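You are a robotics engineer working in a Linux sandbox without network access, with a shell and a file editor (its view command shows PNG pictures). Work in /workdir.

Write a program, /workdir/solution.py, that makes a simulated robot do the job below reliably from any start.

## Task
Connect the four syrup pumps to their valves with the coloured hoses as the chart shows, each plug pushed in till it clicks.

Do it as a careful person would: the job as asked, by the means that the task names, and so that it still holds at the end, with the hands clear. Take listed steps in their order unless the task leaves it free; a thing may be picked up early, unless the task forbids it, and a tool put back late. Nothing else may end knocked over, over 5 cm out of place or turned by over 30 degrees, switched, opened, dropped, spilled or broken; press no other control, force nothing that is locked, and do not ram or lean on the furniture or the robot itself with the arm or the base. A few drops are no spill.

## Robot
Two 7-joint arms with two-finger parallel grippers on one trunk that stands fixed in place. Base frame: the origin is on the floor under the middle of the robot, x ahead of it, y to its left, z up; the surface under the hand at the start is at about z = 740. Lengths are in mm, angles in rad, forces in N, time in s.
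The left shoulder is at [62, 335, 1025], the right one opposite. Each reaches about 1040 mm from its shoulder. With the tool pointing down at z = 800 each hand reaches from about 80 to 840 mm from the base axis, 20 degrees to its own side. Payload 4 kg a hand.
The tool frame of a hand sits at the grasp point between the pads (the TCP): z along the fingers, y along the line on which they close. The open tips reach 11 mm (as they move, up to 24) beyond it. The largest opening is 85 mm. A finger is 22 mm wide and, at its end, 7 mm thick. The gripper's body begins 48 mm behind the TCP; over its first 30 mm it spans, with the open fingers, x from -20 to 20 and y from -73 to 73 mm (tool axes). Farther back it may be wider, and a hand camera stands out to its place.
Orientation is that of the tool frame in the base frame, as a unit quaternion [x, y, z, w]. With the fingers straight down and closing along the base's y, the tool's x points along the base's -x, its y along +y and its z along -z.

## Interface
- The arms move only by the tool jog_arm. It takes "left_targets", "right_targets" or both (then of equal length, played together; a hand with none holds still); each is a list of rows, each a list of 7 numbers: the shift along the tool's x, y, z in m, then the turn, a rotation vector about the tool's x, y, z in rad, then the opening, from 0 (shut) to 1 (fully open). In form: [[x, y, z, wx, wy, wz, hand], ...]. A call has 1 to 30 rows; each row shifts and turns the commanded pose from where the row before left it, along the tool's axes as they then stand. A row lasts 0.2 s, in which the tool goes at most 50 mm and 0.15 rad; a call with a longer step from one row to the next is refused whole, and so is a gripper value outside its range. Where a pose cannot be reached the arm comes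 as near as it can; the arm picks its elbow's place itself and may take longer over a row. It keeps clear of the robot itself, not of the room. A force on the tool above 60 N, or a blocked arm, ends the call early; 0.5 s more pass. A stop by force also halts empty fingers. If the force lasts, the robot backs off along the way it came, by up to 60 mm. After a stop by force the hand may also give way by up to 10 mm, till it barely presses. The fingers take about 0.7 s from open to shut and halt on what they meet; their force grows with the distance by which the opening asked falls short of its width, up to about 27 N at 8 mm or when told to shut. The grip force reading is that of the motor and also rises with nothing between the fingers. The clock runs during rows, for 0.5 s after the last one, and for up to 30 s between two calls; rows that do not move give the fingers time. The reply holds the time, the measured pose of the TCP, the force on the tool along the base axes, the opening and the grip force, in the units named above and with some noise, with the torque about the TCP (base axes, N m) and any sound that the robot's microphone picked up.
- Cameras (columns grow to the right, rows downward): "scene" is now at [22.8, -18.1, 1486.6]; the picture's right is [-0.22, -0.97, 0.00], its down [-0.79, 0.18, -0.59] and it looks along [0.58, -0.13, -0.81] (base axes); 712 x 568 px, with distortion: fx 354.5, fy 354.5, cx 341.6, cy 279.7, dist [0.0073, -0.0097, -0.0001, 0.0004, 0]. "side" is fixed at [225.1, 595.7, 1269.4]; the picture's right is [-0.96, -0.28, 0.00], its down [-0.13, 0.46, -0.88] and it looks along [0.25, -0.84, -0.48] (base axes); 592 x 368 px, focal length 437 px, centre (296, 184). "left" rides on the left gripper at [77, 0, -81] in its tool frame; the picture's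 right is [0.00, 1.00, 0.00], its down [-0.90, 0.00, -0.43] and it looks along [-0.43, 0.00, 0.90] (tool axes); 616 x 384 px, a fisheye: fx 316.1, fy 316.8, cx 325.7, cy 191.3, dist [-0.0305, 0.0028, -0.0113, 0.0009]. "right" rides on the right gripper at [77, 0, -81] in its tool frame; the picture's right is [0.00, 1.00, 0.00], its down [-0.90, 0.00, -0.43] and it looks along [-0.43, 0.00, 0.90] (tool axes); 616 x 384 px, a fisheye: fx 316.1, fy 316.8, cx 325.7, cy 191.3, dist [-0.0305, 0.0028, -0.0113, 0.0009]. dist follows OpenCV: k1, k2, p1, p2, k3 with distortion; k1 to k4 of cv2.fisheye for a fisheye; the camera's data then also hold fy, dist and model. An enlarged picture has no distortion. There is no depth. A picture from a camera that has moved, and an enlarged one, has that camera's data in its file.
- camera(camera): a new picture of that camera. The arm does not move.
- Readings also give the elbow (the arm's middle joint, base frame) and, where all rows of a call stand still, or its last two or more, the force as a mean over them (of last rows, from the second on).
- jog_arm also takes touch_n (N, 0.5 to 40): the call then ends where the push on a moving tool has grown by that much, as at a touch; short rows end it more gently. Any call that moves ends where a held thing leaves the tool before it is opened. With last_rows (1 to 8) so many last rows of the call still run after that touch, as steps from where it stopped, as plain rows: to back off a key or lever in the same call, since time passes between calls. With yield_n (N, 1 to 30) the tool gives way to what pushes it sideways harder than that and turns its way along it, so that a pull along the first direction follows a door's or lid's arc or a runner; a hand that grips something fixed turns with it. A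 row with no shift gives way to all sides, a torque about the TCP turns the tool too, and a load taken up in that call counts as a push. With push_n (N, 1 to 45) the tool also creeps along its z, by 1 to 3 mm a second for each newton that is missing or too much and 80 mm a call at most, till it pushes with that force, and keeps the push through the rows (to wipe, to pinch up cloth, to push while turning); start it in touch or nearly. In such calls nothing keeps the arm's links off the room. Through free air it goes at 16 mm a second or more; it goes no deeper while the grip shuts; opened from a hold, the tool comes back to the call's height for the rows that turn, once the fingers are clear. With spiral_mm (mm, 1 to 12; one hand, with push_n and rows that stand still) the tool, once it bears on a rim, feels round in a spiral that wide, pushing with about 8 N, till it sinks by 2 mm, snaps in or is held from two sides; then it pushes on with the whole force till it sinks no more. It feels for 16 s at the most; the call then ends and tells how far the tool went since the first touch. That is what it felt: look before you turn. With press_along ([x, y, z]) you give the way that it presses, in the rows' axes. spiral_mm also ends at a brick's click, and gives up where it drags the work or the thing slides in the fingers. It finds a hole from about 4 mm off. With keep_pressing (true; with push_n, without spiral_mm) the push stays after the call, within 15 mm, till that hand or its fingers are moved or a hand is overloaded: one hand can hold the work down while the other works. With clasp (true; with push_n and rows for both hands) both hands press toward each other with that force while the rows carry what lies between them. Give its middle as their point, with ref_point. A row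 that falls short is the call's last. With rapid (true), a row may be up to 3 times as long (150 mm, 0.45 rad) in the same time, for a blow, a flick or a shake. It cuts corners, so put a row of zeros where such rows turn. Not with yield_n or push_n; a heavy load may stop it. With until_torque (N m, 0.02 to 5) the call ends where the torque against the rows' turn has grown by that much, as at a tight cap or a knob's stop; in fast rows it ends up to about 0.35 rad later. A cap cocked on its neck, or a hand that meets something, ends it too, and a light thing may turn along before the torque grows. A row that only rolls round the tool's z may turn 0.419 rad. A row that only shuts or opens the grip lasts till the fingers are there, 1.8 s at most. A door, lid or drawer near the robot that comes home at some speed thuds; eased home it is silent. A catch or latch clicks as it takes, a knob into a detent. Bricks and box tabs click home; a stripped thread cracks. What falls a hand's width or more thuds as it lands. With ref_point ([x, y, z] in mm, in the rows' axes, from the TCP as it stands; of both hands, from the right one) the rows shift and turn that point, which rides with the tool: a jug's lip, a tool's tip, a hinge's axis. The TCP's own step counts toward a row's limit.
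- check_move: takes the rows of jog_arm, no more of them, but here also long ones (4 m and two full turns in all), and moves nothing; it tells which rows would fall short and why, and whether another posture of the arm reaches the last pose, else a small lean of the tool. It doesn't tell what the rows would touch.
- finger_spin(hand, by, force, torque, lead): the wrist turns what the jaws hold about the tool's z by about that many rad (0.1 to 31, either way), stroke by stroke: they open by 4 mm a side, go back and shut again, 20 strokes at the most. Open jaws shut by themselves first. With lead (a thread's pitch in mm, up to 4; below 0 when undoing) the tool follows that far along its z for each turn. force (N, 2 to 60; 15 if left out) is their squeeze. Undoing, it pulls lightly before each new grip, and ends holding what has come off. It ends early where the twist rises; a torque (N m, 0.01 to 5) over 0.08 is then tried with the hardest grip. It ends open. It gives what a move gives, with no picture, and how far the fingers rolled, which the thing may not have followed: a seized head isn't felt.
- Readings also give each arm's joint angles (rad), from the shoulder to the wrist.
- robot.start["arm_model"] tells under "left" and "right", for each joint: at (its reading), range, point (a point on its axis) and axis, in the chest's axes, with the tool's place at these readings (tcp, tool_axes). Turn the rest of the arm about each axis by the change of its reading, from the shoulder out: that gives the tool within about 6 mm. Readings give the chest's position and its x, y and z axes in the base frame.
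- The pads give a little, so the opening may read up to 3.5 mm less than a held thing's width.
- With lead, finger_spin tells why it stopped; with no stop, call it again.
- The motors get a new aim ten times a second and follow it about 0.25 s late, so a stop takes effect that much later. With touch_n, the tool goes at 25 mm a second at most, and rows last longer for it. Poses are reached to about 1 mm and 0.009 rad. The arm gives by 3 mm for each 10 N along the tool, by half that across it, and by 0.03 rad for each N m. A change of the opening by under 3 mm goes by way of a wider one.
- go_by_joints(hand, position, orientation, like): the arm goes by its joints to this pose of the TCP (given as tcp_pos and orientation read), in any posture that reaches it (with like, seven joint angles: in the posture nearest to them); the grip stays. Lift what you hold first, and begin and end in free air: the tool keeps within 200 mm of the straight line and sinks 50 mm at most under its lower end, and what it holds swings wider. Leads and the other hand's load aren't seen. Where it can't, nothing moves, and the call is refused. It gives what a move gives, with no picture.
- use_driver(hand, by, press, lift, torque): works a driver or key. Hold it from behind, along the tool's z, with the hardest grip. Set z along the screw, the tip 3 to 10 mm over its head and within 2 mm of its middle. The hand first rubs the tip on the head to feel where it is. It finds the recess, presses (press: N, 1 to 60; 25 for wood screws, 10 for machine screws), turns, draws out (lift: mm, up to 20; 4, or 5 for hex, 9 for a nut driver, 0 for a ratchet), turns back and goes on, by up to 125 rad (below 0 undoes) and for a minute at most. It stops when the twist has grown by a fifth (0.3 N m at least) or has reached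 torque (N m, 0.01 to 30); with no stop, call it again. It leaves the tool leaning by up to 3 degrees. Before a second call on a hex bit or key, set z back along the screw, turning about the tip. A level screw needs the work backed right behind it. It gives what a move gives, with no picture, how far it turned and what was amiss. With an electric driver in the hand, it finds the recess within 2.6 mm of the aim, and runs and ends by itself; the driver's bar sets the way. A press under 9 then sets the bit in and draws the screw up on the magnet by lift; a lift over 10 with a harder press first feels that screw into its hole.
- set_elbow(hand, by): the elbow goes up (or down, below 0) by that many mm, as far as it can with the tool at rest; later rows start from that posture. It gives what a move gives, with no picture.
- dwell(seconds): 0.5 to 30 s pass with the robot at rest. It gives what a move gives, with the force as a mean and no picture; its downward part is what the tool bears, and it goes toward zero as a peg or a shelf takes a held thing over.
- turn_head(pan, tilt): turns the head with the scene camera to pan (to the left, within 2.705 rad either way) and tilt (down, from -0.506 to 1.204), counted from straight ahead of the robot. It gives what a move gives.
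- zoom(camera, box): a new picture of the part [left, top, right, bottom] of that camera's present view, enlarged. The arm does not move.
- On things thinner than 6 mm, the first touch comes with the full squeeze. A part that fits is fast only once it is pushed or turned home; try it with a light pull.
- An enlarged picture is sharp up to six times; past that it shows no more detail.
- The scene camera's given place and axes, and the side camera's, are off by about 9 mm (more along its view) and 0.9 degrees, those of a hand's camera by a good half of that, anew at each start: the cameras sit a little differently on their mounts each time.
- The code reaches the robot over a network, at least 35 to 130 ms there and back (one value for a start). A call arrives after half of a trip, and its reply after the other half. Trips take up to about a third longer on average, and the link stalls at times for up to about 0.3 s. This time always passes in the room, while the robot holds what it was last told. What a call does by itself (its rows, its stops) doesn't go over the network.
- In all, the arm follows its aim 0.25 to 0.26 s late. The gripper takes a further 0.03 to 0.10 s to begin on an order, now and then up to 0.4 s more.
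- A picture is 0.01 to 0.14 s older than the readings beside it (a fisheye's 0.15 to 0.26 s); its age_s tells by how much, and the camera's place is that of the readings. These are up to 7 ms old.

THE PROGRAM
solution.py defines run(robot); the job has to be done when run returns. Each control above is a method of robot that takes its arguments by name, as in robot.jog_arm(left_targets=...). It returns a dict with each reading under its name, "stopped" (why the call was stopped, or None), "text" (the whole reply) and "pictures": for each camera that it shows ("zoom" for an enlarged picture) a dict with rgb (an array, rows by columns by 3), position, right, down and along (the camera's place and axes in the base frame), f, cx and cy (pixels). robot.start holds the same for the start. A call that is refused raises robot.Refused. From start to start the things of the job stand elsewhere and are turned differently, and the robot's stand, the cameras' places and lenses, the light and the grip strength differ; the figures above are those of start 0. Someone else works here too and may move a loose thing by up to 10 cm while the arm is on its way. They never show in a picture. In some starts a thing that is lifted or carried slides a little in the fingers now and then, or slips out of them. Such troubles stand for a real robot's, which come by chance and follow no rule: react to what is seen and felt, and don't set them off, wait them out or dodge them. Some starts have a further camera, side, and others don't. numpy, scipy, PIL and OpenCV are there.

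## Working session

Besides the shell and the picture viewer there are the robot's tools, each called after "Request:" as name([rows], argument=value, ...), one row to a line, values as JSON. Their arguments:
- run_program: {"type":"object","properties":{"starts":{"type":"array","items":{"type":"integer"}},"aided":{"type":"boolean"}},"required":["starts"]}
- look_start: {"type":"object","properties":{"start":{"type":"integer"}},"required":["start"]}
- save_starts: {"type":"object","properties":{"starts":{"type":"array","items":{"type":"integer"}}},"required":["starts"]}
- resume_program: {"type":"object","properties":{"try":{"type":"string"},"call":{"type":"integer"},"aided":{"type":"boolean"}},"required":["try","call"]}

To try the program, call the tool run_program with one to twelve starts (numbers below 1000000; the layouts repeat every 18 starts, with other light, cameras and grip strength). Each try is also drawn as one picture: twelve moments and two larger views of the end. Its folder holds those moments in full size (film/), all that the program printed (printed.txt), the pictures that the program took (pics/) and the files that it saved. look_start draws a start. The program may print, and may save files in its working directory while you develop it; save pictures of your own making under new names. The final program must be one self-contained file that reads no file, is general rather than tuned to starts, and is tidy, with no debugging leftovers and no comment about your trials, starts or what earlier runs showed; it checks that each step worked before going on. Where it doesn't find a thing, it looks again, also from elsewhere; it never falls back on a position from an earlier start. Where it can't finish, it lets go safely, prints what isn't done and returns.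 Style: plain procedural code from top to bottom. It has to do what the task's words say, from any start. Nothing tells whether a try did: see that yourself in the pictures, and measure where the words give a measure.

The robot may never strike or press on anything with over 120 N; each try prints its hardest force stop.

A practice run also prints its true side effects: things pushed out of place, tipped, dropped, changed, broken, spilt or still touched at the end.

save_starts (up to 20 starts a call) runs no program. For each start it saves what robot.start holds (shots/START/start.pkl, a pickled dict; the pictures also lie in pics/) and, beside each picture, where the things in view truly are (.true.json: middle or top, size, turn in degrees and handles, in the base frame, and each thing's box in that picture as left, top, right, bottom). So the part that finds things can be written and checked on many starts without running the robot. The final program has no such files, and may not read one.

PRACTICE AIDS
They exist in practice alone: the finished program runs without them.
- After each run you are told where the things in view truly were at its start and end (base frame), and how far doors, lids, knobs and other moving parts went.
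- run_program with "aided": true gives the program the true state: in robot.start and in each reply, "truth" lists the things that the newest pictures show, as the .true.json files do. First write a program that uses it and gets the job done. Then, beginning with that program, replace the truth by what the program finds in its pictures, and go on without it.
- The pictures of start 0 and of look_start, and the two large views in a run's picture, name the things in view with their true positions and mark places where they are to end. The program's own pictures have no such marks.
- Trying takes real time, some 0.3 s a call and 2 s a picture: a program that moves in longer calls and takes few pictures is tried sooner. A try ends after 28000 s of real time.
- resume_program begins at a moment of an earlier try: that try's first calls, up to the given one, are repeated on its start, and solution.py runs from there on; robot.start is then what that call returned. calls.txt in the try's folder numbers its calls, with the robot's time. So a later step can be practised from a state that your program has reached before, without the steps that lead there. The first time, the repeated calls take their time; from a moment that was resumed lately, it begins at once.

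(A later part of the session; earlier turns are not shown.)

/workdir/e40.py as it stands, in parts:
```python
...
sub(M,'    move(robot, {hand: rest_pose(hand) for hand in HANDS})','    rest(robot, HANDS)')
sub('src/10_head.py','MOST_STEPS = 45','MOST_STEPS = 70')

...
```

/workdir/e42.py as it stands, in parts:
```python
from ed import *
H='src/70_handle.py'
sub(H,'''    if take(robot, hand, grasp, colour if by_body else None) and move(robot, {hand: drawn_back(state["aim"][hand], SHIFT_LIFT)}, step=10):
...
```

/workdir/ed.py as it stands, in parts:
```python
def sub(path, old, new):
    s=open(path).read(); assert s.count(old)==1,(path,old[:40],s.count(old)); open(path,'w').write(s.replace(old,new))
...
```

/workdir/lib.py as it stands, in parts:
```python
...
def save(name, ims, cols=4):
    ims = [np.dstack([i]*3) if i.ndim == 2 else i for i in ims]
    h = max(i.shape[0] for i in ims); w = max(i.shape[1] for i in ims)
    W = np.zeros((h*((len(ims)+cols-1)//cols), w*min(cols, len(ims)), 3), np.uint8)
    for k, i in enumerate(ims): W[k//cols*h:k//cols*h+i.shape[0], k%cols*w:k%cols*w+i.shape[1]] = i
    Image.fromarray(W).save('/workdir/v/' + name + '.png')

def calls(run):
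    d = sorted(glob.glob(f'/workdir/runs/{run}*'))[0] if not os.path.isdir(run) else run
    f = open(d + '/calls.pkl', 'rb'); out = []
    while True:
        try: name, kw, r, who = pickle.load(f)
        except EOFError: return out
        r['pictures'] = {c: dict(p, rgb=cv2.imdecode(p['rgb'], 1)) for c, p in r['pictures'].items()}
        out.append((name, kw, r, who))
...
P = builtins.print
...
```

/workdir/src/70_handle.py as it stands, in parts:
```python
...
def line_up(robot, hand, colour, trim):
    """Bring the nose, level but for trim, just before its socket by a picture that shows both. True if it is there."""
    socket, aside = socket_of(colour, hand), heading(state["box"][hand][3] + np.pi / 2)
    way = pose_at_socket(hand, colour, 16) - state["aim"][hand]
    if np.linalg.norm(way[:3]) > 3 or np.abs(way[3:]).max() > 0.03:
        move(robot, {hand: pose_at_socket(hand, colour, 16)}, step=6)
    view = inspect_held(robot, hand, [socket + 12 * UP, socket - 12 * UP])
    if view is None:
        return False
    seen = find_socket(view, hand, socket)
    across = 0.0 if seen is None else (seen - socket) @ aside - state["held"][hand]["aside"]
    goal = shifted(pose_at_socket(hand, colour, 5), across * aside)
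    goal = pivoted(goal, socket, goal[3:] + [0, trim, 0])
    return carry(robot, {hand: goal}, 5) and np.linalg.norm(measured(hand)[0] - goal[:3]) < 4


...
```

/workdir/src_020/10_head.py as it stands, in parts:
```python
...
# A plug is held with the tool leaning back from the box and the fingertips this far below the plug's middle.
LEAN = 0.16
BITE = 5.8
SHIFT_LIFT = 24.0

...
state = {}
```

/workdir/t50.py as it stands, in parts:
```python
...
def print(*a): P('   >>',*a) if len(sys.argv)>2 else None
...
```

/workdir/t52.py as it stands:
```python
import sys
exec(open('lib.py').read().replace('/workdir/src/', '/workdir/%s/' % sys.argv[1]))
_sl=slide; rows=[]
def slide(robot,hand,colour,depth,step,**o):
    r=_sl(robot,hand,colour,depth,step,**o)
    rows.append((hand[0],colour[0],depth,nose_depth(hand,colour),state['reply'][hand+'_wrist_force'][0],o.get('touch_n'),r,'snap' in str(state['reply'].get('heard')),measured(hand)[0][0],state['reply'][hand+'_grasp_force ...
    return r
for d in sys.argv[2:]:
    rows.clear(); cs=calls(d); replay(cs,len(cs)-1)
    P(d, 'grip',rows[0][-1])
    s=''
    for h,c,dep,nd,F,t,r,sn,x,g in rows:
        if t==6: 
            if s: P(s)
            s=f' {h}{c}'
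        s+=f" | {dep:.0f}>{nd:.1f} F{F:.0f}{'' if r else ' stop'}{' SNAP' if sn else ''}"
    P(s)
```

Request:
run_program(starts=[368,308,312,369])

```text
start 368: the program ran to its end; ended at 390 s after 228 calls; force stops 0; side effects: none; picture: runs/020_start368/film.png
truly, at the start (base frame, mm): brown hose middle [403.0, -147.0, 745.0]; brown plug middle [408.0, 112.0, 749.0], turned 0.0 degrees; brown plug middle [397.0, -406.0, 749.0], turned 179.0 degrees; yellow hose middle [454.0, -53.0, 748.0]; yellow plug middle [400.0, 201.0, 749.0], turned 12.0 degrees; yellow plug middle [519.0, -302.0, 750.0], turned -163.0 degrees; green hose middle [358.0, -34.0, 745.0]; green plug middle [382.0, 224.0, 749.0], turned -5.0 degrees; green plug middle [333.0, -292.0, 749.0], turned 175.0 degrees; red hose middle [471.0, -85.0, 746.0]; red plug middle [526.0, 168.0, 751.0], turned 166.0 degrees; red plug middle [435.0, -342.0, 751.0], turned -4.0 degrees; scrap tray middle [550.0, 350.0, 754.0], turned -90.0 degrees; thumb nut middle [480.0, 486.0, 832.0], turned -90.0 degrees
truly, at the end (base frame, mm): brown hose middle [467.0, -69.0, 777.0]; brown plug middle [584.0, 95.0, 785.0], turned -90.0 degrees; brown plug middle [584.0, -210.0, 785.0], turned -90.0 degrees; yellow hose middle [482.0, -147.0, 767.0]; yellow plug middle [584.0, 39.0, 785.0], turned -88.0 degrees; yellow plug middle [584.0, -319.0, 785.0], turned -92.0 degrees; green hose middle [479.0, -200.0, 778.0]; green plug middle [584.0, -16.0, 785.0], turned -88.0 degrees; green plug middle [584.0, -374.0, 785.0], turned -93.0 degrees; red hose middle [453.0, -152.0, 765.0]; red plug middle [584.0, -70.0, 784.0], turned 90.0 degrees; red plug middle [584.0, -265.0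, 785.0], turned 90.0 degrees; thumb nut middle [480.0, 486.0, 832.0], turned -90.0 degrees; clamp plate middle [480.0, 550.0, 820.0], turned -90.0 degrees; water valve middle [480.0, 518.0, 795.0], turned -90.0 degrees; scrap tray middle [550.0, 350.0, 754.0], turned -90.0 degrees
All four hoses are connected.

start 308: the program ran to its end; ended at 403 s after 247 calls; force stops 0; side effects: none; picture: runs/020_start308/film.png
truly, at the start (base frame, mm): brown hose middle [337.0, 4.0, 745.0]; brown plug middle [385.0, 259.0, 749.0], turned -11.0 degrees; brown plug middle [288.0, -250.0, 749.0], turned 169.0 degrees; yellow hose middle [459.0, -31.0, 745.0]; yellow plug middle [489.0, 226.0, 749.0], turned -7.0 degrees; yellow plug middle [433.0, -288.0, 749.0], turned 176.0 degrees; green hose middle [355.0, -138.0, 747.0]; green plug middle [350.0, 121.0, 750.0], turned 2.0 degrees; green plug middle [355.0, -397.0, 749.0], turned -180.0 degrees; red hose middle [417.0, -113.0, 745.0]; red plug middle [413.0, 146.0, 749.0], turned 1.0 degrees; red plug middle [419.0, -372.0, 749.0], turned -179.0 degrees; hose chart middle [764.0, -133.0, 873.0], turned -91.0 degrees
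truly, at the end (base frame, mm): brown hose middle [416.0, -19.0, 776.0]; brown plug middle [534.0, 145.0, 785.0], turned -89.0 degrees; brown plug middle [534.0, -160.0, 785.0], turned -91.0 degrees; yellow hose middle [431.0, -98.0, 773.0]; yellow plug middle [534.0, 90.0, 785.0], turned -88.0 degrees; yellow plug middle [534.0, -269.0, 785.0], turned -92.0 degrees; green hose middle [430.0, -152.0, 776.0]; green plug middle [534.0, 35.0, 785.0], turned -88.0 degrees; green plug middle [534.0, -324.0, 785.0], turned -92.0 degrees; red hose middle [404.0, -134.0, 761.0]; red plug middle [534.0, -20.0, 785.0], turned -90.0 degrees; red plug middle [534.0, -215.0, 785.0], turned -90.0 degrees; thumb nut middle [430.0, 536.0, 832.0], turned -90.0 degrees; scrap tray middle [500.0, 400.0, 754.0], turned -90.0 degrees; clamp plate middle [430.0, 600.0, 820.0], turned -90.0 degrees
All four hoses are connected.

start 312: the program ran to its end; ended at 496 s after 291 calls; force stops 0; side effects: none; picture: runs/020_start312/film.png
truly, at the start (base frame, mm): brown hose middle [534.0, -29.0, 745.0]; brown plug middle [502.0, 228.0, 749.0], turned 7.0 degrees; brown plug middle [566.0, -286.0, 749.0], turned -173.0 degrees; yellow hose middle [590.0, -52.0, 745.0]; yellow plug middle [545.0, 204.0, 749.0], turned 10.0 degrees; yellow plug middle [638.0, -306.0, 749.0], turned -168.0 degrees; green hose middle [431.0, -118.0, 745.0]; green plug middle [446.0, 141.0, 749.0], turned -3.0 degrees; green plug middle [417.0, -377.0, 749.0], turned 177.0 degrees; red hose middle [612.0, -117.0, 750.0]; red plug middle [623.0, 145.0, 749.0], turned 1.0 degrees; red plug middle [600.0, -375.0, 749.0], turned 180.0 degrees
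truly, at the end (base frame, mm): brown hose middle [569.0, -68.0, 763.0]; brown plug middle [684.0, 95.0, 785.0], turned -89.0 degrees; brown plug middle [684.0, -210.0, 785.0], turned -91.0 degrees; yellow hose middle [585.0, -149.0, 781.0]; yellow plug middle [684.0, 40.0, 785.0], turned -88.0 degrees; yellow plug middle [684.0, -319.0, 785.0], turned -92.0 degrees; green hose middle [578.0, -196.0, 777.0]; green plug middle [684.0, -15.0, 785.0], turned -89.0 degrees; green plug middle [684.0, -374.0, 785.0], turned -92.0 degrees; red hose middle [553.0, -178.0, 765.0]; red plug middle [684.0, -70.0, 785.0], turned -90.0 degrees; red plug middle [684.0, -265.0, 785.0], turned -89.0 degrees; thumb nut middle [580.0, 486.0, 832.0], turned -90.0 degrees; clamp plate middle [580.0, 550.0, 820.0], turned -90.0 degrees; water valve middle [580.0, 518.0, 795.0], turned -90.0 degrees; clogged valve middle [580.0, 582.0, 795.0], turned -90.0 degrees
All four hoses are connected.

start 369: the program ran to its end; ended at 610 s after 347 calls; force stops 0; side effects: none; picture: runs/020_start369/film.png
truly, at the start (base frame, mm): brown hose middle [563.0, -41.0, 750.0]; brown plug middle [523.0, 215.0, 750.0], turned -171.0 degrees; brown plug middle [608.0, -297.0, 750.0], turned 11.0 degrees; yellow hose middle [457.0, -37.0, 745.0]; yellow plug middle [405.0, 217.0, 749.0], turned 11.0 degrees; yellow plug middle [509.0, -291.0, 749.0], turned -168.0 degrees; green hose middle [345.0, -193.0, 745.0]; green plug middle [346.0, 66.0, 749.0], turned 0.0 degrees; green plug middle [344.0, -452.0, 749.0], turned 180.0 degrees; red hose middle [554.0, -144.0, 745.0]; red plug middle [472.0, 98.0, 749.0], turned 24.0 degrees; red plug middle [594.0, -401.0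, 749.0], turned -177.0 degrees; scrap tray middle [600.0, 350.0, 754.0], turned -90.0 degrees
truly, at the end (base frame, mm): brown hose middle [516.0, -47.0, 778.0]; brown plug middle [634.0, 95.0, 785.0], turned 91.0 degrees; brown plug middle [634.0, -209.0, 785.0], turned 89.0 degrees; yellow hose middle [531.0, -146.0, 774.0]; yellow plug middle [634.0, 40.0, 785.0], turned -88.0 degrees; yellow plug middle [634.0, -319.0, 785.0], turned -92.0 degrees; green hose middle [529.0, -200.0, 782.0]; green plug middle [634.0, -15.0, 785.0], turned -88.0 degrees; green plug middle [634.0, -374.0, 785.0], turned -92.0 degrees; red hose middle [504.0, -184.0, 762.0]; red plug middle [634.0, -70.0, 785.0], turned -90.0 degrees; red plug middle [634.0, -265.0, 785.0], turned -89.0 degrees; thumb nut middle [530.0, 486.0, 832.0], turned -90.0 degrees; clamp plate middle [530.0, 550.0, 820.0], turned -90.0 degrees; scrap tray middle [600.0, 350.0, 754.0], turned -90.0 degrees
All four hoses are connected.
```

```bash
cd /workdir && python3 t52.py src_020 runs/020_start368 runs/020_start308 runs/020_start312 runs/020_start369 | sed -E 's/^( ..).*\| ([^|]*SNAP[^|]*)\|[^|]*\|[^|]*\|/\1 \2 ||/'; for d in runs/020*; do grep -h '^>>' $d/log.txt | grep -v 'clicked\|All'; grep -h HEARD $d/log.txt | sort | uniq -c; done
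```

```text
runs/020_start368 grip 21.0
 ly 21>14.3 F-10 SNAP  || 24>15.6 F-0 stop | 16>15.6 F-2
 ry 25>16.8 F-15 SNAP  || 27>17.0 F-1 stop | 17>17.0 F-2
 lr 25>14.9 F-15 SNAP  || 25>15.1 F-1 stop | 16>15.1 F-2
 rr 21>15.9 F-10 SNAP  || 26>16.4 F-0 stop | 17>16.4 F-0
 lg 21>15.0 F-11 SNAP  || 25>15.1 F-1 stop | 16>15.1 F-2
 rg 21>15.9 F-12 SNAP  || 26>16.1 F-0 stop | 17>16.0 F-3
 lb 25>15.0 F-16 SNAP  || 25>15.0 F-3 stop | 16>15.0 F-2
 rb 21>16.4 F-11 SNAP  || 26>16.4 F0 stop | 17>16.5 F-2
runs/020_start308 grip 27.0
 lr 21>15.3 F-10 SNAP  || 25>15.4 F-1 stop | 16>15.3 F-2
 rr 21>15.3 F-11 SNAP  || 25>15.3 F-1 stop | 16>15.3 F-2
 ly 21>15.3 F-10 SNAP  || 25>15.5 F-2 stop | 16>15.5 F-2
 ry 21>15.2 F-11 SNAP  || 25>15.3 F-1 stop | 16>15.3 F-2
 lg 25>16.5 F-15 SNAP  || 27>16.6 F-1 stop | 17>16.6 F-3
 rg 25>15.3 F-14 SNAP  || 25>15.2 F-1 stop | 16>15.2 F-2
 lb 21>15.4 F-13 SNAP  || 25>15.3 F-1 stop | 16>15.3 F-2
 rb 21>14.7 F-11 SNAP  || 25>14.7 F0 stop | 15>14.7 F-2
runs/020_start312 grip 20.7
 lb 21>13.2 F-16 SNAP  || 23>13.2 F-0 stop | 14>13.2 F-1
 rb 25>18.5 F-13 SNAP  || 28>18.7 F1 stop | 19>18.7 F1
 lr | 9>2.9 F0 stop | 12>12.7 F2 | 7>12.7 F1 stop | 23>12.8 F1 stop | 13>12.7 F-2
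 rr 25>18.8 F-12 SNAP  || 29>18.9 F-1 stop | 19>18.9 F-3
 ly 21>13.2 F-17 SNAP  || 23>13.2 F-1 stop | 14>13.1 F-3
 ry 25>18.1 F-12 SNAP  || 28>18.1 F-0 stop | 19>18.1 F-2
 lg 21>12.8 F-17 SNAP  || 23>12.9 F-1 stop | 13>12.9 F0
 rg 25>18.3 F-14 SNAP  || 28>18.4 F-0 stop | 19>18.4 F-3
runs/020_start369 grip 40.0
 ly | 9>-4.6 F-1 stop | 21>4.8 F-2 stop | -16>-15.2 F-0
 ly | 9>-3.8 F0 stop | 21>8.4 F-2 stop | -16>-15.1 F0
 ly | 9>-4.7 F0 stop | 21>8.8 F-1 stop | -16>-15.8 F-1
 ly | 9>-3.8 F-0 stop | 21>5.6 F-2 stop | -16>-15.4 F-0
 lr 21>13.3 F-14 SNAP  || 23>13.3 F-0 stop | 14>13.2 F-4
 rr 25>17.5 F-16 SNAP  || 28>17.6 F-2 stop | 18>17.6 F-3
 ly | 9>0.6 F-0 stop | 11>12.0 F2 | 6>11.9 F-1 stop | 22>13.4 F0 stop | 14>13.4 F-2
 ry 21>16.3 F-10 SNAP  || 26>17.3 F-1 stop | 18>17.3 F-3
 lb 21>13.8 F-15 SNAP  || 24>13.8 F-1 stop | 14>13.8 F-2
 rb 25>17.1 F-17 SNAP  || 27>17.1 F-1 stop | 18>17.1 F-3
 lg 21>13.4 F-14 SNAP  || 23>13.4 F-0 stop | 14>13.4 F-2
 rg 25>18.0 F-14 SNAP  || 28>18.0 F-1 stop | 19>18.0 F-3
      8      HEARD snap
>> The yellow hose goes back on the table; a plug has slipped from the fingers.
      8      HEARD snap
      8      HEARD snap
>> The brown hose goes back on the table; a plug has slipped from the fingers.
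>> The yellow hose goes back on the table.
      8      HEARD snap
      1      HEARD thud
```

```bash
cd /workdir && n=$(grep -n 'yellow hose goes back' runs/020_start369/log.txt | cut -d: -f1); sed -n "$((n-92)),$((n))p" runs/020_start369/log.txt | sed 's/ q \[.*//' | cut -c1-135 | head -52; python3 - <<'EOF'
exec(open('lib.py').read())
cs=calls('020_start369')
idx=[i for i,c in enumerate(cs) if c[0]=='zoom' and 'inspect_held' in c[3]]
P([(i,cs[i][1]['camera'],cs[i][3].split('<')[2]) for i in idx])
EOF
```

```text
     173.5 r [506.0, -273.5, 792.2] ylr -78 9 -0 F [0.4, -0.6, -0.2] w 29.9 g 0.1
98 jog_arm [move<close_on<take<connect] {'touch_n': 4} wall 271
     176.1 r [506.7, -277.8, 766.1] ylr -78 9 -0 F [0.3, -0.7, -0.6] w 29.9 g 0.1
99 jog_arm [set_grip<close_on<take<connect]  wall 273
     177.7 r [506.7, -277.8, 766.1] ylr -79 9 0 F [-0.3, 0.2, 1.2] w 18.1 g 39.9
100 zoom [look<inspect_held<connect<work_on] {'camera': 'right', 'box': [277, 276, 380, 333]} wall 275
101 jog_arm [move<carry<bring_over<connect]  wall 277
     179.1 l [408.5, 196.1, 801.4] ylr 101 9 0 F [0.3, 0.9, -1.4] w 18.1 g 40.2
     179.1 r [505.7, -271.3, 801.0] ylr -79 9 0 F [-0.4, -0.7, -0.4] w 18.1 g 40.2
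102 jog_arm [move<carry<bring_over<connect]  wall 281
     180.9 l [479.2, 195.5, 890.6] ylr 101 9 0 F [-0.6, 0.3, -1.3] w 18.1 g 40.0
     180.9 r [505.2, -272.5, 889.9] ylr -79 9 0 F [0.2, -0.1, 0.1] w 18.1 g 39.7
103 jog_arm [move<carry<bring_over<connect]  wall 288
     184.3 l [568.8, 40.1, 879.6] ylr 0 10 -0 F [0.1, -1.4, -0.9] w 18.1 g 39.4
     184.3 r [569.5, -319.1, 883.7] ylr -0 8 -0 F [0.6, 0.8, 0.4] w 18.1 g 40.0
104 jog_arm [move<carry<bring_over<connect]  wall 293
     186.2 l [587.6, 40.9, 799.9] ylr 0 10 -0 F [-0.2, 0.3, 0.0] w 18.1 g 39.9
     186.2 r [588.6, -319.7, 803.3] ylr -0 8 -0 F [0.1, 0.4, -0.8] w 18.1 g 40.1
105 zoom [look<inspect_held<line_up<push_in] {'camera': 'left', 'box': [276, 279, 375, 343]} wall 294
106 jog_arm [move<carry<line_up<push_in]  wall 299
     188.1 l [609.8, 39.8, 803.0] ylr 0 -15 0 F [-0.4, -0.3, -1.8] w 18.1 g 39.5
107 jog_arm [move<slide<push_in<plug_in] {'touch_n': 6} wall 302
     189.4 l [610.3, 39.0, 803.0] ylr -0 -16 0 F [-0.8, -0.6, -0.8] w 18.1 g 40.0
     STOP stopped in row 4 (left hand): the force on the tool changed by as much as was asked; the commanded pose now lies on the row's
108 jog_arm [feel_for_socket<push_in<plug_in<connect] {'push_n': 12, 'spiral_mm': 6} wall 336
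     204.0 l [619.7, 39.1, 810.5] ylr -1 -15 3 F [-1.4, -0.4, -0.6] w 18.1 g 39.7
     STOP stopped in row 3 (left hand): it sank and bears again, or is held from two sides; the commanded pose is now the measured one
     ['the left tool went since the first touch: [8.9, 0.0, 7.3]']
109 jog_arm [move<feel_for_socket<push_in<plug_in]  wall 338
     204.9 l [619.6, 40.2, 810.8] ylr 0 -15 0 F [-1.0, -0.2, -0.3] w 18.1 g 39.3
110 jog_arm [move<slide<press_home<push_in] {'touch_n': 24} wall 342
     206.7 l [619.6, 40.2, 810.8] ylr 0 -15 0 F [-2.0, 0.3, 0.2] w 18.1 g 39.5
     STOP stopped in row 6 (left hand): the force on the tool changed by as much as was asked; the commanded pose now lies on the row's
111 jog_arm [move<slide<push_in<plug_in]  wall 345
     208.6 l [599.7, 39.8, 810.8] ylr 0 -16 0 F [-0.5, -0.2, -0.4] w 18.1 g 39.4
112 jog_arm [move<line_up<push_in<plug_in]  wall 348
     209.8 l [599.4, 40.5, 803.1] ylr 0 -16 0 F [-0.1, -0.7, -0.2] w 18.1 g 39.5
113 zoom [look<inspect_held<line_up<push_in] {'camera': 'left', 'box': [275, 269, 376, 359]} wall 349
114 jog_arm [move<carry<line_up<push_in]  wall 352
     211.1 l [607.7, 40.3, 803.0] ylr -0 -11 -0 F [-0.4, -0.7, -0.7] w 18.1 g 39.8
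115 jog_arm [move<slide<push_in<plug_in] {'touch_n': 6} wall 355
     212.4 l [608.6, 40.3, 802.9] ylr -0 -11 -0 F [0.1, -1.0, -1.2] w 18.1 g 40.3
     STOP stopped in row 4 (left hand): the force on the tool changed by as much as was asked; the commanded pose now lies on the row's
116 jog_arm [feel_for_socket<push_in<plug_in<connect] {'push_n': 12, 'spiral_mm': 6} wall 373
     221.6 l [620.5, 40.0, 809.3] ylr 0 -13 0 F [-1.2, -0.1, -0.1] w 18.1 g 39.7
     STOP stopped in row 3 (left hand): it sank and bears again, or is held from two sides; the commanded pose is now the measured one
     ['the left tool went since the first touch: [12.0, -0.3, 6.3]']
117 jog_arm [move<feel_for_socket<push_in<plug_in]  wall 375
     222.5 l [619.9, 40.4, 808.5] ylr -0 -11 -0 F [-3.2, 0.2, 0.6] w 18.1 g 40.3
118 jog_arm [move<slide<press_home<push_in] {'touch_n': 24} wall 379
     224.6 l [621.0, 40.2, 808.9] ylr 0 -12 0 F [-1.6, 0.9, 0.9] w 18.1 g 39.9
     STOP stopped in row 8 (left hand): the force on the tool changed by as much as was asked; the commanded pose now lies on the row's
[(61, 'left', 'connect'), (68, 'right', 'connect'), (93, 'left', 'connect'), (100, 'right', 'connect'), (105, 'left', 'line_up'), (113, 'left', 'line_up'), (121, 'left', 'line_up'), (129, 'left', 'line_up'), (173, 'left', 'connect'), (180, 'right', 'connect'), (185, 'left', 'line_up'), (195, 'right', 'line_up'), (219, 'left', 'connect'), (226, 'right', 'connect'), (231, 'left', 'line_up'), (240, 'right', 'line_up'), (263, 'left', 'connect'), (270, 'right', 'connect'), (275, 'left', 'line_up'), (285, 'right', 'line_up'), (309, 'left', 'connect'), (316, 'right', 'connect'), (321, 'left', 'line_up'), (331, 'right', 'line_up')]
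```

```bash
cd /workdir && python3 - <<'EOF'
exec(open('lib.py').read())
cs=calls('020_start369')
ims=[cv2.resize(cs[i][2]['pictures']['zoom']['rgb'],(440,300)) for i in (93,105,113,121,129,231)]
save('s',ims,3)
EOF
```

```text
(no output)
```

View /workdir/v/s.png

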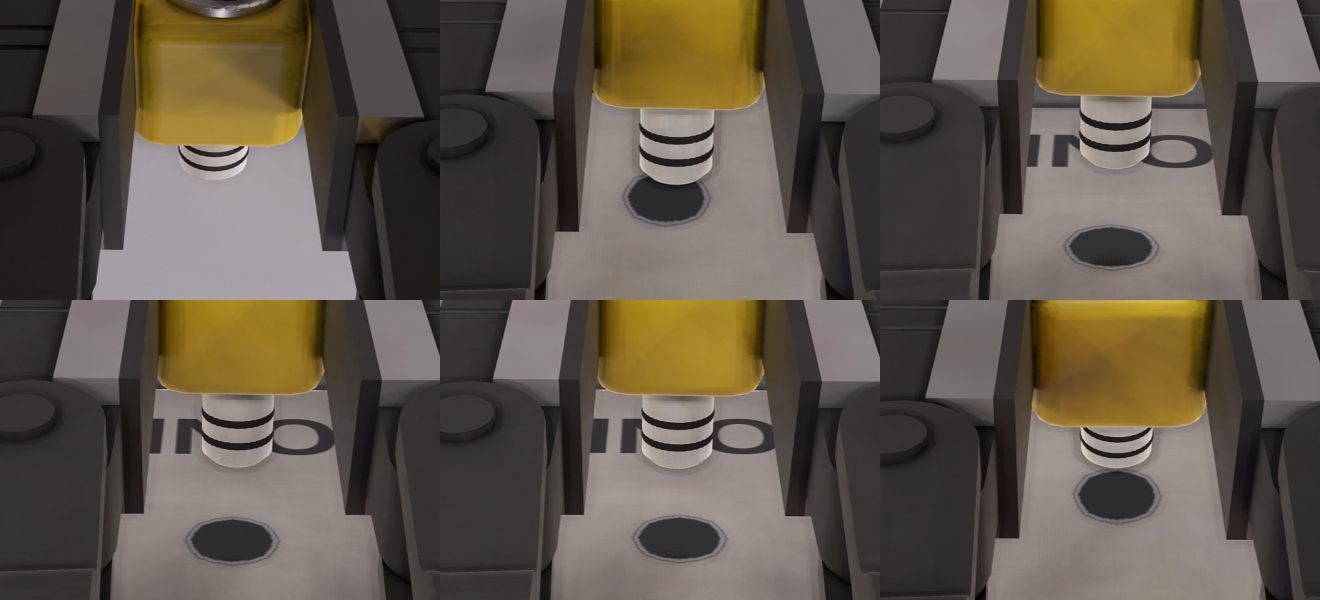

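```bash
cd /workdir && cat > t53.py <<'EOF'
import re,sys,glob,numpy as np
res=[]
for d in sys.argv[1:]:
    try: L=open(d+'/log.txt').read().split('\n')
    except: continue
    calls=[]
    for l in L:
        if re.match(r'\d+ ',l): calls.append([l])
        elif calls: calls[-1].append(l)
    for i,c in enumerate(calls):
        if 'push_in' in c[0] and "'touch_n': 6" in c[0]:
            m=re.search(r' ([lr]) \[.*ylr \S+ (\S+) ',calls[i-1][1])
            if not m: continue
            ok=False; sp=False
            for k in range(i,min(i+9,len(calls))):
                if k>i and 'line_up' in calls[k][0]: break
                ok|=any('snap' in x for x in calls[k]); sp|='spiral' in calls[k][0]
            res.append((int(m.group(2)),ok,sp,d[5:],m.group(1)))
print(len(res))
for lo in range(-24,40,4):
    s=[r for r in res if lo<=r[0]<lo+4]
    if s: print(lo,lo+4,'n',len(s),'ok',sum(r[1] for r in s),'spiral',sum(r[2] for r in s), sorted({r[3] for r in s if not r[1]})[:4])
EOF
python3 t53.py runs/01[3-8]* runs/020*
```

```text
477
-16 -12 n 3 ok 0 spiral 3 ['016_start56', '020_start369']
-12 -8 n 3 ok 0 spiral 3 ['016_start56', '020_start369']
-8 -4 n 3 ok 2 spiral 2 ['014_start25']
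-4 0 n 6 ok 5 spiral 3 ['014_start25']
0 4 n 15 ok 15 spiral 6 []
4 8 n 67 ok 66 spiral 11 ['013_start9']
8 12 n 339 ok 328 spiral 55 ['014_start25']
12 16 n 19 ok 18 spiral 5 ['013_start9']
16 20 n 15 ok 5 spiral 10 ['013_start3', '013_start6', '013_start9', '014_start25']
20 24 n 7 ok 1 spiral 7 ['013_start3', '013_start6', '013_start9']
```

```bash
cd /workdir && python3 - <<'EOF'
from ed import *
sub('src/10_head.py','''LEAN = 0.16
BITE = 5.8
''','''# If it turns in the fingers so that the tool has to lean less than LEAST_LEAN, the gripper would meet the box.
LEAN, LEAST_LEAN = 0.16, -0.12
BITE = 5.8
''')
sub('src/70_handle.py','''    if view is None:
        return False
    seen = find_socket''','''    if view is None or state["held"][hand]["lean"] < LEAST_LEAN:
        return False
    seen = find_socket''')
EOF
./build.sh && python3 -c "import solution" && cp -r src src_021 && python3 t50.py runs/020_start312 && python3 t50.py runs/020_start369 && awk 'length>120' solution.py; md5sum solution.py
```

```text
runs/020_start312 end 291 / 291 diffs 0 []
runs/020_start369 (113, 'jog_arm', 'zoom', 'look<inspect_held<line_up<push_in') 113 / 347 diffs 20 [(106, 'move<carry<line_up<push_in', 'left_targets', 88.9), (106, 'move<carry<line_up<push_in', 'right_targets', '[[0.0021084186322406', 'None'), (107, 'move<slide<push_in<plug_in', 'left_targets', 166.3)]
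dc71c766373a862fc3abb45fff47638d  solution.py
```

Request:
run_program(starts=[405,406,407,408,409,410,411,412,413])

```text
start 405: the program ran to its end; ended at 522 s after 300 calls; force stops 0; side effects: none; picture: runs/021_start405/film.png
truly, at the start (base frame, mm): brown hose middle [563.0, -41.0, 750.0]; brown plug middle [523.0, 215.0, 750.0], turned -171.0 degrees; brown plug middle [608.0, -297.0, 750.0], turned 11.0 degrees; yellow hose middle [457.0, -37.0, 745.0]; yellow plug middle [405.0, 217.0, 749.0], turned 11.0 degrees; yellow plug middle [509.0, -291.0, 749.0], turned -168.0 degrees; green hose middle [345.0, -193.0, 745.0]; green plug middle [346.0, 66.0, 749.0], turned 0.0 degrees; green plug middle [344.0, -452.0, 749.0], turned 180.0 degrees; red hose middle [554.0, -145.0, 745.0]; red plug middle [472.0, 98.0, 749.0], turned 24.0 degrees; red plug middle [594.0, -401.0, 749.0], turned -177.0 degrees
truly, at the end (base frame, mm): brown hose middle [518.0, -47.0, 767.0]; brown plug middle [634.0, 95.0, 785.0], turned 91.0 degrees; brown plug middle [634.0, -210.0, 785.0], turned 88.0 degrees; yellow hose middle [531.0, -147.0, 776.0]; yellow plug middle [634.0, 40.0, 785.0], turned -88.0 degrees; yellow plug middle [634.0, -319.0, 785.0], turned -92.0 degrees; green hose middle [530.0, -201.0, 779.0]; green plug middle [634.0, -15.0, 785.0], turned -89.0 degrees; green plug middle [634.0, -374.0, 785.0], turned -92.0 degrees; red hose middle [504.0, -185.0, 763.0]; red plug middle [634.0, -70.0, 785.0], turned -90.0 degrees; red plug middle [634.0, -265.0, 785.0], turned -89.0 degrees; thumb nut middle [530.0, 486.0, 832.0], turned -90.0 degrees; clamp plate middle [530.0, 550.0, 820.0], turned -90.0 degrees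; scrap tray middle [600.0, 350.0, 754.0], turned -90.0 degrees
The brown hose has clicked in at both ends.
The yellow hose goes back on the table; a plug has slipped from the fingers.
The red hose has clicked in at both ends.
The yellow hose has clicked in at both ends.
The green hose has clicked in at both ends.
All four hoses are connected.

start 406: the program ran to its end; ended at 384 s after 245 calls; force stops 0; side effects: none; picture: runs/021_start406/film.png
truly, at the start (base frame, mm): brown hose middle [481.0, -39.0, 745.0]; brown plug middle [505.0, 219.0, 749.0], turned -5.0 degrees; brown plug middle [457.0, -297.0, 749.0], turned 175.0 degrees; yellow hose middle [622.0, -117.0, 745.0]; yellow plug middle [616.0, 142.0, 749.0], turned 1.0 degrees; yellow plug middle [627.0, -376.0, 749.0], turned -179.0 degrees; green hose middle [398.0, 25.0, 745.0]; green plug middle [417.0, 283.0, 749.0], turned -4.0 degrees; green plug middle [379.0, -233.0, 749.0], turned 176.0 degrees; red hose middle [557.0, -15.0, 745.0]; red plug middle [578.0, 244.0, 749.0], turned -5.0 degrees; red plug middle [535.0, -273.0, 749.0], turned 175.0 degrees
truly, at the end (base frame, mm): brown hose middle [567.0, -18.0, 770.0]; brown plug middle [684.0, 145.0, 785.0], turned -89.0 degrees; brown plug middle [684.0, -159.0, 785.0], turned -91.0 degrees; yellow hose middle [583.0, -97.0, 766.0]; yellow plug middle [684.0, 90.0, 785.0], turned -88.0 degrees; yellow plug middle [684.0, -269.0, 785.0], turned -92.0 degrees; green hose middle [580.0, -151.0, 778.0]; green plug middle [684.0, 35.0, 785.0], turned -88.0 degrees; green plug middle [684.0, -324.0, 785.0], turned -92.0 degrees; red hose middle [553.0, -133.0, 764.0]; red plug middle [684.0, -20.0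, 785.0], turned -90.0 degrees; red plug middle [684.0, -215.0, 785.0], turned -90.0 degrees; thumb nut middle [580.0, 536.0, 832.0], turned -90.0 degrees; water valve middle [580.0, 568.0, 795.0], turned -90.0 degrees; clamp plate middle [580.0, 600.0, 820.0], turned -90.0 degrees; scrap tray middle [650.0, 400.0, 754.0], turned -90.0 degrees
The yellow hose has clicked in at both ends.
The red hose has clicked in at both ends.
The brown hose has clicked in at both ends.
The green hose has clicked in at both ends.
All four hoses are connected.

start 407: the program ran to its end; ended at 396 s after 252 calls; force stops 0; side effects: none; picture: runs/021_start407/film.png
truly, at the start (base frame, mm): brown hose middle [368.0, 47.0, 745.0]; brown plug middle [349.0, 305.0, 749.0], turned 4.0 degrees; brown plug middle [386.0, -211.0, 749.0], turned -176.0 degrees; yellow hose middle [458.0, 48.0, 745.0]; yellow plug middle [432.0, 306.0, 749.0], turned 6.0 degrees; yellow plug middle [484.0, -210.0, 749.0], turned -174.0 degrees; green hose middle [297.0, 81.0, 745.0]; green plug middle [295.0, 341.0, 749.0], turned 0.0 degrees; green plug middle [299.0, -178.0, 749.0], turned -180.0 degrees; red hose middle [485.0, -68.0, 747.0]; red plug middle [400.0, 178.0, 749.0], turned 14.0 degrees; red plug middle [528.0, -324.0, 749.0], turned -166.0 degrees; scrap tray middle [550.0, 450.0, 754.0], turned -90.0 degrees; thumb nut middle [480.0, 586.0, 832.0], turned -90.0 degrees
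truly, at the end (base frame, mm): brown hose middle [466.0, 31.0, 773.0]; brown plug middle [584.0, 195.0, 785.0], turned -89.0 degrees; brown plug middle [584.0, -110.0, 785.0], turned -91.0 degrees; yellow hose middle [481.0, -46.0, 775.0]; yellow plug middle [584.0, 140.0, 785.0], turned -88.0 degrees; yellow plug middle [584.0, -219.0, 785.0], turned -92.0 degrees; green hose middle [480.0, -101.0, 781.0]; green plug middle [584.0, 85.0, 785.0], turned -89.0 degrees; green plug middle [584.0, -274.0, 785.0], turned -92.0 degrees; red hose middle [451.0, -69.0, 762.0]; red plug middle [584.0, 31.0, 785.0], turned -91.0 degrees; red plug middle [584.0, -165.0, 785.0], turned -89.0 degrees; thumb nut middle [480.0, 586.0, 832.0], turned -90.0 degrees; scrap tray middle [550.0, 450.0, 754.0], turned -90.0 degrees; clamp plate middle [480.0, 650.0, 820.0], turned -90.0 degrees
The red hose has clicked in at both ends.
The yellow hose has clicked in at both ends.
The brown hose has clicked in at both ends.
The green hose has clicked in at both ends.
All four hoses are connected.

start 408: the program ran to its end; ended at 334 s after 215 calls; force stops 0; side effects: none; picture: runs/021_start408/film.png
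truly, at the start (base frame, mm): brown hose middle [332.0, -79.0, 745.0]; brown plug middle [384.0, 175.0, 749.0], turned -12.0 degrees; brown plug middle [280.0, -332.0, 749.0], turned 168.0 degrees; yellow hose middle [467.0, -77.0, 753.0]; yellow plug middle [455.0, 183.0, 750.0], turned -87.0 degrees; yellow plug middle [454.0, -338.0, 750.0], turned 85.0 degrees; green hose middle [329.0, -20.0, 747.0]; green plug middle [380.0, 237.0, 749.0], turned -6.0 degrees; green plug middle [331.0, -279.0, 749.0], turned 174.0 degrees; red hose middle [478.0, 4.0, 745.0]; red plug middle [567.0, 247.0, 749.0], turned -21.0 degrees; red plug middle [398.0, -241.0, 749.0], turned 164.0 degrees; hose chart middle [823.0, -111.0, 873.0], turned -90.0 degrees; scrap tray middle [550.0, 350.0, 754.0], turned -90.0 degrees
truly, at the end (base frame, mm): brown hose middle [466.0, -69.0, 774.0]; brown plug middle [584.0, 95.0, 785.0], turned -89.0 degrees; brown plug middle [584.0, -210.0, 785.0], turned -90.0 degrees; yellow hose middle [480.0, -141.0, 769.0]; yellow plug middle [584.0, 40.0, 785.0], turned 176.0 degrees; yellow plug middle [584.0, -319.0, 785.0], turned 13.0 degrees; green hose middle [476.0, -197.0, 775.0]; green plug middle [584.0, -16.0, 785.0], turned -87.0 degrees; green plug middle [584.0, -374.0, 785.0], turned -92.0 degrees; red hose middle [454.0, -185.0, 765.0]; red plug middle [584.0, -70.0, 785.0], turned -90.0 degrees; red plug middle [584.0, -265.0, 785.0], turned -90.0 degrees; thumb nut middle [480.0, 486.0, 832.0], turned -90.0 degrees; clamp plate middle [480.0, 550.0, 820.0], turned -90.0 degrees; water valve middle [480.0, 518.0, 795.0], turned -90.0 degrees; scrap tray middle [550.0, 350.0, 754.0], turned -90.0 degrees
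The yellow hose has clicked in at both ends.
The red hose has clicked in at both ends.
The green hose has clicked in at both ends.
The brown hose has clicked in at both ends.
All four hoses are connected.

start 409: the program ran to its end; ended at 368 s after 228 calls; force stops 0; side effects: none; picture: runs/021_start409/film.png
truly, at the start (base frame, mm): brown hose middle [527.0, 27.0, 745.0]; brown plug middle [541.0, 286.0, 749.0], turned -3.0 degrees; brown plug middle [513.0, -231.0, 749.0], turned 177.0 degrees; yellow hose middle [628.0, 55.0, 745.0]; yellow plug middle [602.0, 313.0, 749.0], turned 6.0 degrees; yellow plug middle [655.0, -202.0, 749.0], turned -174.0 degrees; green hose middle [403.0, 80.0, 745.0]; green plug middle [417.0, 339.0, 749.0], turned -3.0 degrees; green plug middle [389.0, -178.0, 749.0], turned 177.0 degrees; red hose middle [466.0, 5.0, 745.0]; red plug middle [484.0, 263.0, 749.0], turned -4.0 degrees; red plug middle [447.0, -253.0, 749.0], turned 176.0 degrees; scrap tray middle [650.0, 450.0, 754.0], turned -90.0 degrees
truly, at the end (base frame, mm): brown hose middle [568.0, 31.0, 765.0]; brown plug middle [684.0, 195.0, 785.0], turned -89.0 degrees; brown plug middle [684.0, -110.0, 785.0], turned -90.0 degrees; yellow hose middle [583.0, -47.0, 767.0]; yellow plug middle [684.0, 140.0, 785.0], turned -88.0 degrees; yellow plug middle [684.0, -219.0, 785.0], turned -92.0 degrees; green hose middle [580.0, -100.0, 777.0]; green plug middle [684.0, 85.0, 785.0], turned -88.0 degrees; green plug middle [684.0, -274.0, 785.0], turned -92.0 degrees; red hose middle [553.0, -83.0, 766.0]; red plug middle [684.0, 30.0, 785.0], turned -90.0 degrees; red plug middle [684.0, -165.0, 785.0], turned -90.0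 degrees; thumb nut middle [580.0, 586.0, 832.0], turned -90.0 degrees; scrap tray middle [650.0, 450.0, 754.0], turned -90.0 degrees; water valve middle [580.0, 618.0, 795.0], turned -90.0 degrees; clamp plate middle [580.0, 650.0, 820.0], turned -90.0 degrees
The yellow hose has clicked in at both ends.
The brown hose has clicked in at both ends.
The red hose has clicked in at both ends.
The green hose has clicked in at both ends.
All four hoses are connected.

start 410: the program ran to its end; ended at 409 s after 248 calls; force stops 0; side effects: sy lime hose a on the floor; sy lime hose b on the floor; picture: runs/021_start410/film.png
truly, at the start (base frame, mm): brown hose middle [353.0, -75.0, 745.0]; brown plug middle [343.0, 184.0, 749.0], turned 2.0 degrees; brown plug middle [363.0, -333.0, 749.0], turned -178.0 degrees; yellow hose middle [534.0, -234.0, 745.0]; yellow plug middle [542.0, 25.0, 749.0], turned -2.0 degrees; yellow plug middle [527.0, -493.0, 749.0], turned 178.0 degrees; green hose middle [432.0, -82.0, 745.0]; green plug middle [464.0, 175.0, 749.0], turned -7.0 degrees; green plug middle [400.0, -339.0, 749.0], turned 173.0 degrees; red hose middle [433.0, -150.0, 747.0]; red plug middle [429.0, 108.0, 749.0], turned -1.0 degrees; red plug middle [416.0, -410.0, 749.0], turned 178.0 degrees; scrap tray middle [550.0, 300.0, 754.0], turned -90.0 degrees
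truly, at the end (base frame, mm): brown hose middle [467.0, -118.0, 772.0]; brown plug middle [584.0, 45.0, 785.0], turned -90.0 degrees; brown plug middle [584.0, -260.0, 785.0], turned -90.0 degrees; yellow hose middle [483.0, -197.0, 768.0]; yellow plug middle [584.0, -10.0, 785.0], turned -88.0 degrees; yellow plug middle [584.0, -369.0, 785.0], turned -92.0 degrees; green hose middle [237.0, 88.0, 31.0]; green plug middle [270.0, -163.0, 10.0], turned -80.0 degrees; green plug middle [246.0, 344.0, 9.0], turned -96.0 degrees; red hose middle [452.0, -232.0, 765.0]; red plug middle [584.0, -120.0, 785.0], turned -90.0 degrees; red plug middle [584.0, -315.0, 785.0], turned -89.0 degrees; thumb nut middle [480.0, 436.0, 832.0], turned -90.0 degrees; clamp plate middle [480.0, 500.0, 820.0], turned -90.0 degrees; scrap tray middle [550.0, 300.0, 754.0], turned -90.0 degrees; leaflet middle [764.0, 500.0, 873.0], turned -90.0 degrees
The yellow hose has clicked in at both ends.
The red hose has clicked in at both ends.
The brown hose has clicked in at both ends.
Not done: no plug was found that can be taken. Hoses not connected: green.

start 411: the program ran to its end; ended at 526 s after 329 calls; force stops 0; side effects: none; picture: runs/021_start411/film.png
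truly, at the start (base frame, mm): brown hose middle [405.0, 46.0, 745.0]; brown plug middle [438.0, 303.0, 749.0], turned -7.0 degrees; brown plug middle [372.0, -211.0, 749.0], turned 173.0 degrees; yellow hose middle [515.0, 46.0, 745.0]; yellow plug middle [555.0, 303.0, 749.0], turned -10.0 degrees; yellow plug middle [476.0, -210.0, 749.0], turned 171.0 degrees; green hose middle [326.0, -37.0, 745.0]; green plug middle [366.0, 219.0, 749.0], turned -9.0 degrees; green plug middle [286.0, -293.0, 749.0], turned 171.0 degrees; red hose middle [548.0, -44.0, 745.0]; red plug middle [576.0, 213.0, 749.0], turned -5.0 degrees; red plug middle [518.0, -301.0, 749.0], turned 174.0 degrees
truly, at the end (base frame, mm): brown hose middle [466.0, 31.0, 772.0]; brown plug middle [584.0, 195.0, 785.0], turned -89.0 degrees; brown plug middle [584.0, -109.0, 785.0], turned -91.0 degrees; yellow hose middle [481.0, -46.0, 773.0]; yellow plug middle [584.0, 140.0, 785.0], turned -88.0 degrees; yellow plug middle [584.0, -219.0, 785.0], turned -92.0 degrees; green hose middle [479.0, -101.0, 780.0]; green plug middle [584.0, 85.0, 785.0], turned -88.0 degrees; green plug middle [584.0, -274.0, 785.0], turned -92.0 degrees; red hose middle [454.0, -84.0, 761.0]; red plug middle [584.0, 30.0, 785.0], turned -90.0 degrees; red plug middle [584.0, -165.0, 785.0], turned -90.0 degrees; thumb nut middle [480.0, 586.0, 832.0], turned -90.0 degrees; scrap tray middle [550.0, 450.0, 754.0], turned -90.0 degrees; clamp plate middle [480.0, 650.0, 820.0], turned -90.0 degrees
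The red hose has clicked in at both ends.
The yellow hose has clicked in at both ends.
The brown hose goes back on the table; a plug has slipped from the fingers.
The brown hose has clicked in at both ends.
The green hose has clicked in at both ends.
All four hoses are connected.

start 412: the program ran to its end; ended at 367 s after 226 calls; force stops 0; side effects: none; picture: runs/021_start412/film.png
truly, at the start (base frame, mm): brown hose middle [439.0, -163.0, 745.0]; brown plug middle [448.0, 96.0, 749.0], turned -2.0 degrees; brown plug middle [429.0, -422.0, 749.0], turned 178.0 degrees; yellow hose middle [604.0, -22.0, 745.0]; yellow plug middle [651.0, 234.0, 749.0], turned -8.0 degrees; yellow plug middle [582.0, -279.0, 749.0], turned 172.0 degrees; green hose middle [361.0, -139.0, 745.0]; green plug middle [377.0, 119.0, 749.0], turned -4.0 degrees; green plug middle [344.0, -398.0, 749.0], turned 176.0 degrees; red hose middle [407.0, -5.0, 747.0]; red plug middle [346.0, 245.0, 751.0], turned 12.0 degrees; red plug middle [443.0, -263.0, 749.0], turned -170.0 degrees
truly, at the end (base frame, mm): brown hose middle [516.0, -69.0, 772.0]; brown plug middle [634.0, 95.0, 785.0], turned -89.0 degrees; brown plug middle [634.0, -210.0, 785.0], turned -90.0 degrees; yellow hose middle [531.0, -146.0, 769.0]; yellow plug middle [634.0, 40.0, 785.0], turned -87.0 degrees; yellow plug middle [634.0, -319.0, 785.0], turned -92.0 degrees; green hose middle [530.0, -201.0, 780.0]; green plug middle [634.0, -15.0, 785.0], turned -88.0 degrees; green plug middle [634.0, -374.0, 785.0], turned -91.0 degrees; red hose middle [502.0, -182.0, 766.0]; red plug middle [634.0, -69.0, 785.0], turned -91.0 degrees; red plug middle [634.0, -265.0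, 785.0], turned -90.0 degrees; thumb nut middle [530.0, 486.0, 832.0], turned -90.0 degrees; clamp plate middle [530.0, 550.0, 820.0], turned -90.0 degrees; water valve middle [530.0, 518.0, 795.0], turned -90.0 degrees; scrap tray middle [600.0, 350.0, 754.0], turned -90.0 degrees
The yellow hose has clicked in at both ends.
The red hose has clicked in at both ends.
The brown hose has clicked in at both ends.
The green hose has clicked in at both ends.
All four hoses are connected.

start 413: the program ran to its end; ended at 417 s after 251 calls; force stops 0; side effects: none; picture: runs/021_start413/film.png
truly, at the start (base frame, mm): brown hose middle [414.0, -22.0, 745.0]; brown plug middle [402.0, 237.0, 749.0], turned 3.0 degrees; brown plug middle [425.0, -281.0, 749.0], turned -177.0 degrees; yellow hose middle [601.0, 19.0, 745.0]; yellow plug middle [626.0, 278.0, 749.0], turned -6.0 degrees; yellow plug middle [577.0, -239.0, 749.0], turned 175.0 degrees; green hose middle [337.0, 71.0, 745.0]; green plug middle [332.0, 330.0, 749.0], turned 1.0 degrees; green plug middle [342.0, -188.0, 749.0], turned -179.0 degrees; red hose middle [487.0, 15.0, 745.0]; red plug middle [492.0, 274.0, 749.0], turned -1.0 degrees; red plug middle [481.0, -244.0, 749.0], turned 179.0 degrees; scrap tray middle [600.0, 450.0, 754.0], turned -90.0 degrees; hose chart middle [873.0, 24.0, 873.0], turned -90.0 degrees; thumb nut middle [530.0, 586.0, 832.0], turned -90.0 degrees
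truly, at the end (base frame, mm): brown hose middle [517.0, 31.0, 769.0]; brown plug middle [633.0, 195.0, 785.0], turned -89.0 degrees; brown plug middle [634.0, -110.0, 785.0], turned -91.0 degrees; yellow hose middle [533.0, -47.0, 766.0]; yellow plug middle [634.0, 140.0, 785.0], turned -88.0 degrees; yellow plug middle [634.0, -219.0, 785.0], turned -92.0 degrees; green hose middle [530.0, -101.0, 777.0]; green plug middle [634.0, 85.0, 785.0], turned -89.0 degrees; green plug middle [634.0, -274.0, 785.0], turned -92.0 degrees; red hose middle [503.0, -84.0, 764.0]; red plug middle [634.0, 30.0, 785.0], turned -90.0 degrees; red plug middle [634.0, -165.0, 785.0], turned -89.0 degrees; thumb nut middle [530.0, 586.0, 832.0], turned -90.0 degrees; scrap tray middle [600.0, 450.0, 754.0], turned -90.0 degrees; water valve middle [530.0, 618.0, 795.0], turned -90.0 degrees; clamp plate middle [530.0, 650.0, 820.0], turned -90.0 degrees
The yellow hose has clicked in at both ends.
The red hose has clicked in at both ends.
The brown hose has clicked in at both ends.
The green hose has clicked in at both ends.
All four hoses are connected.
```

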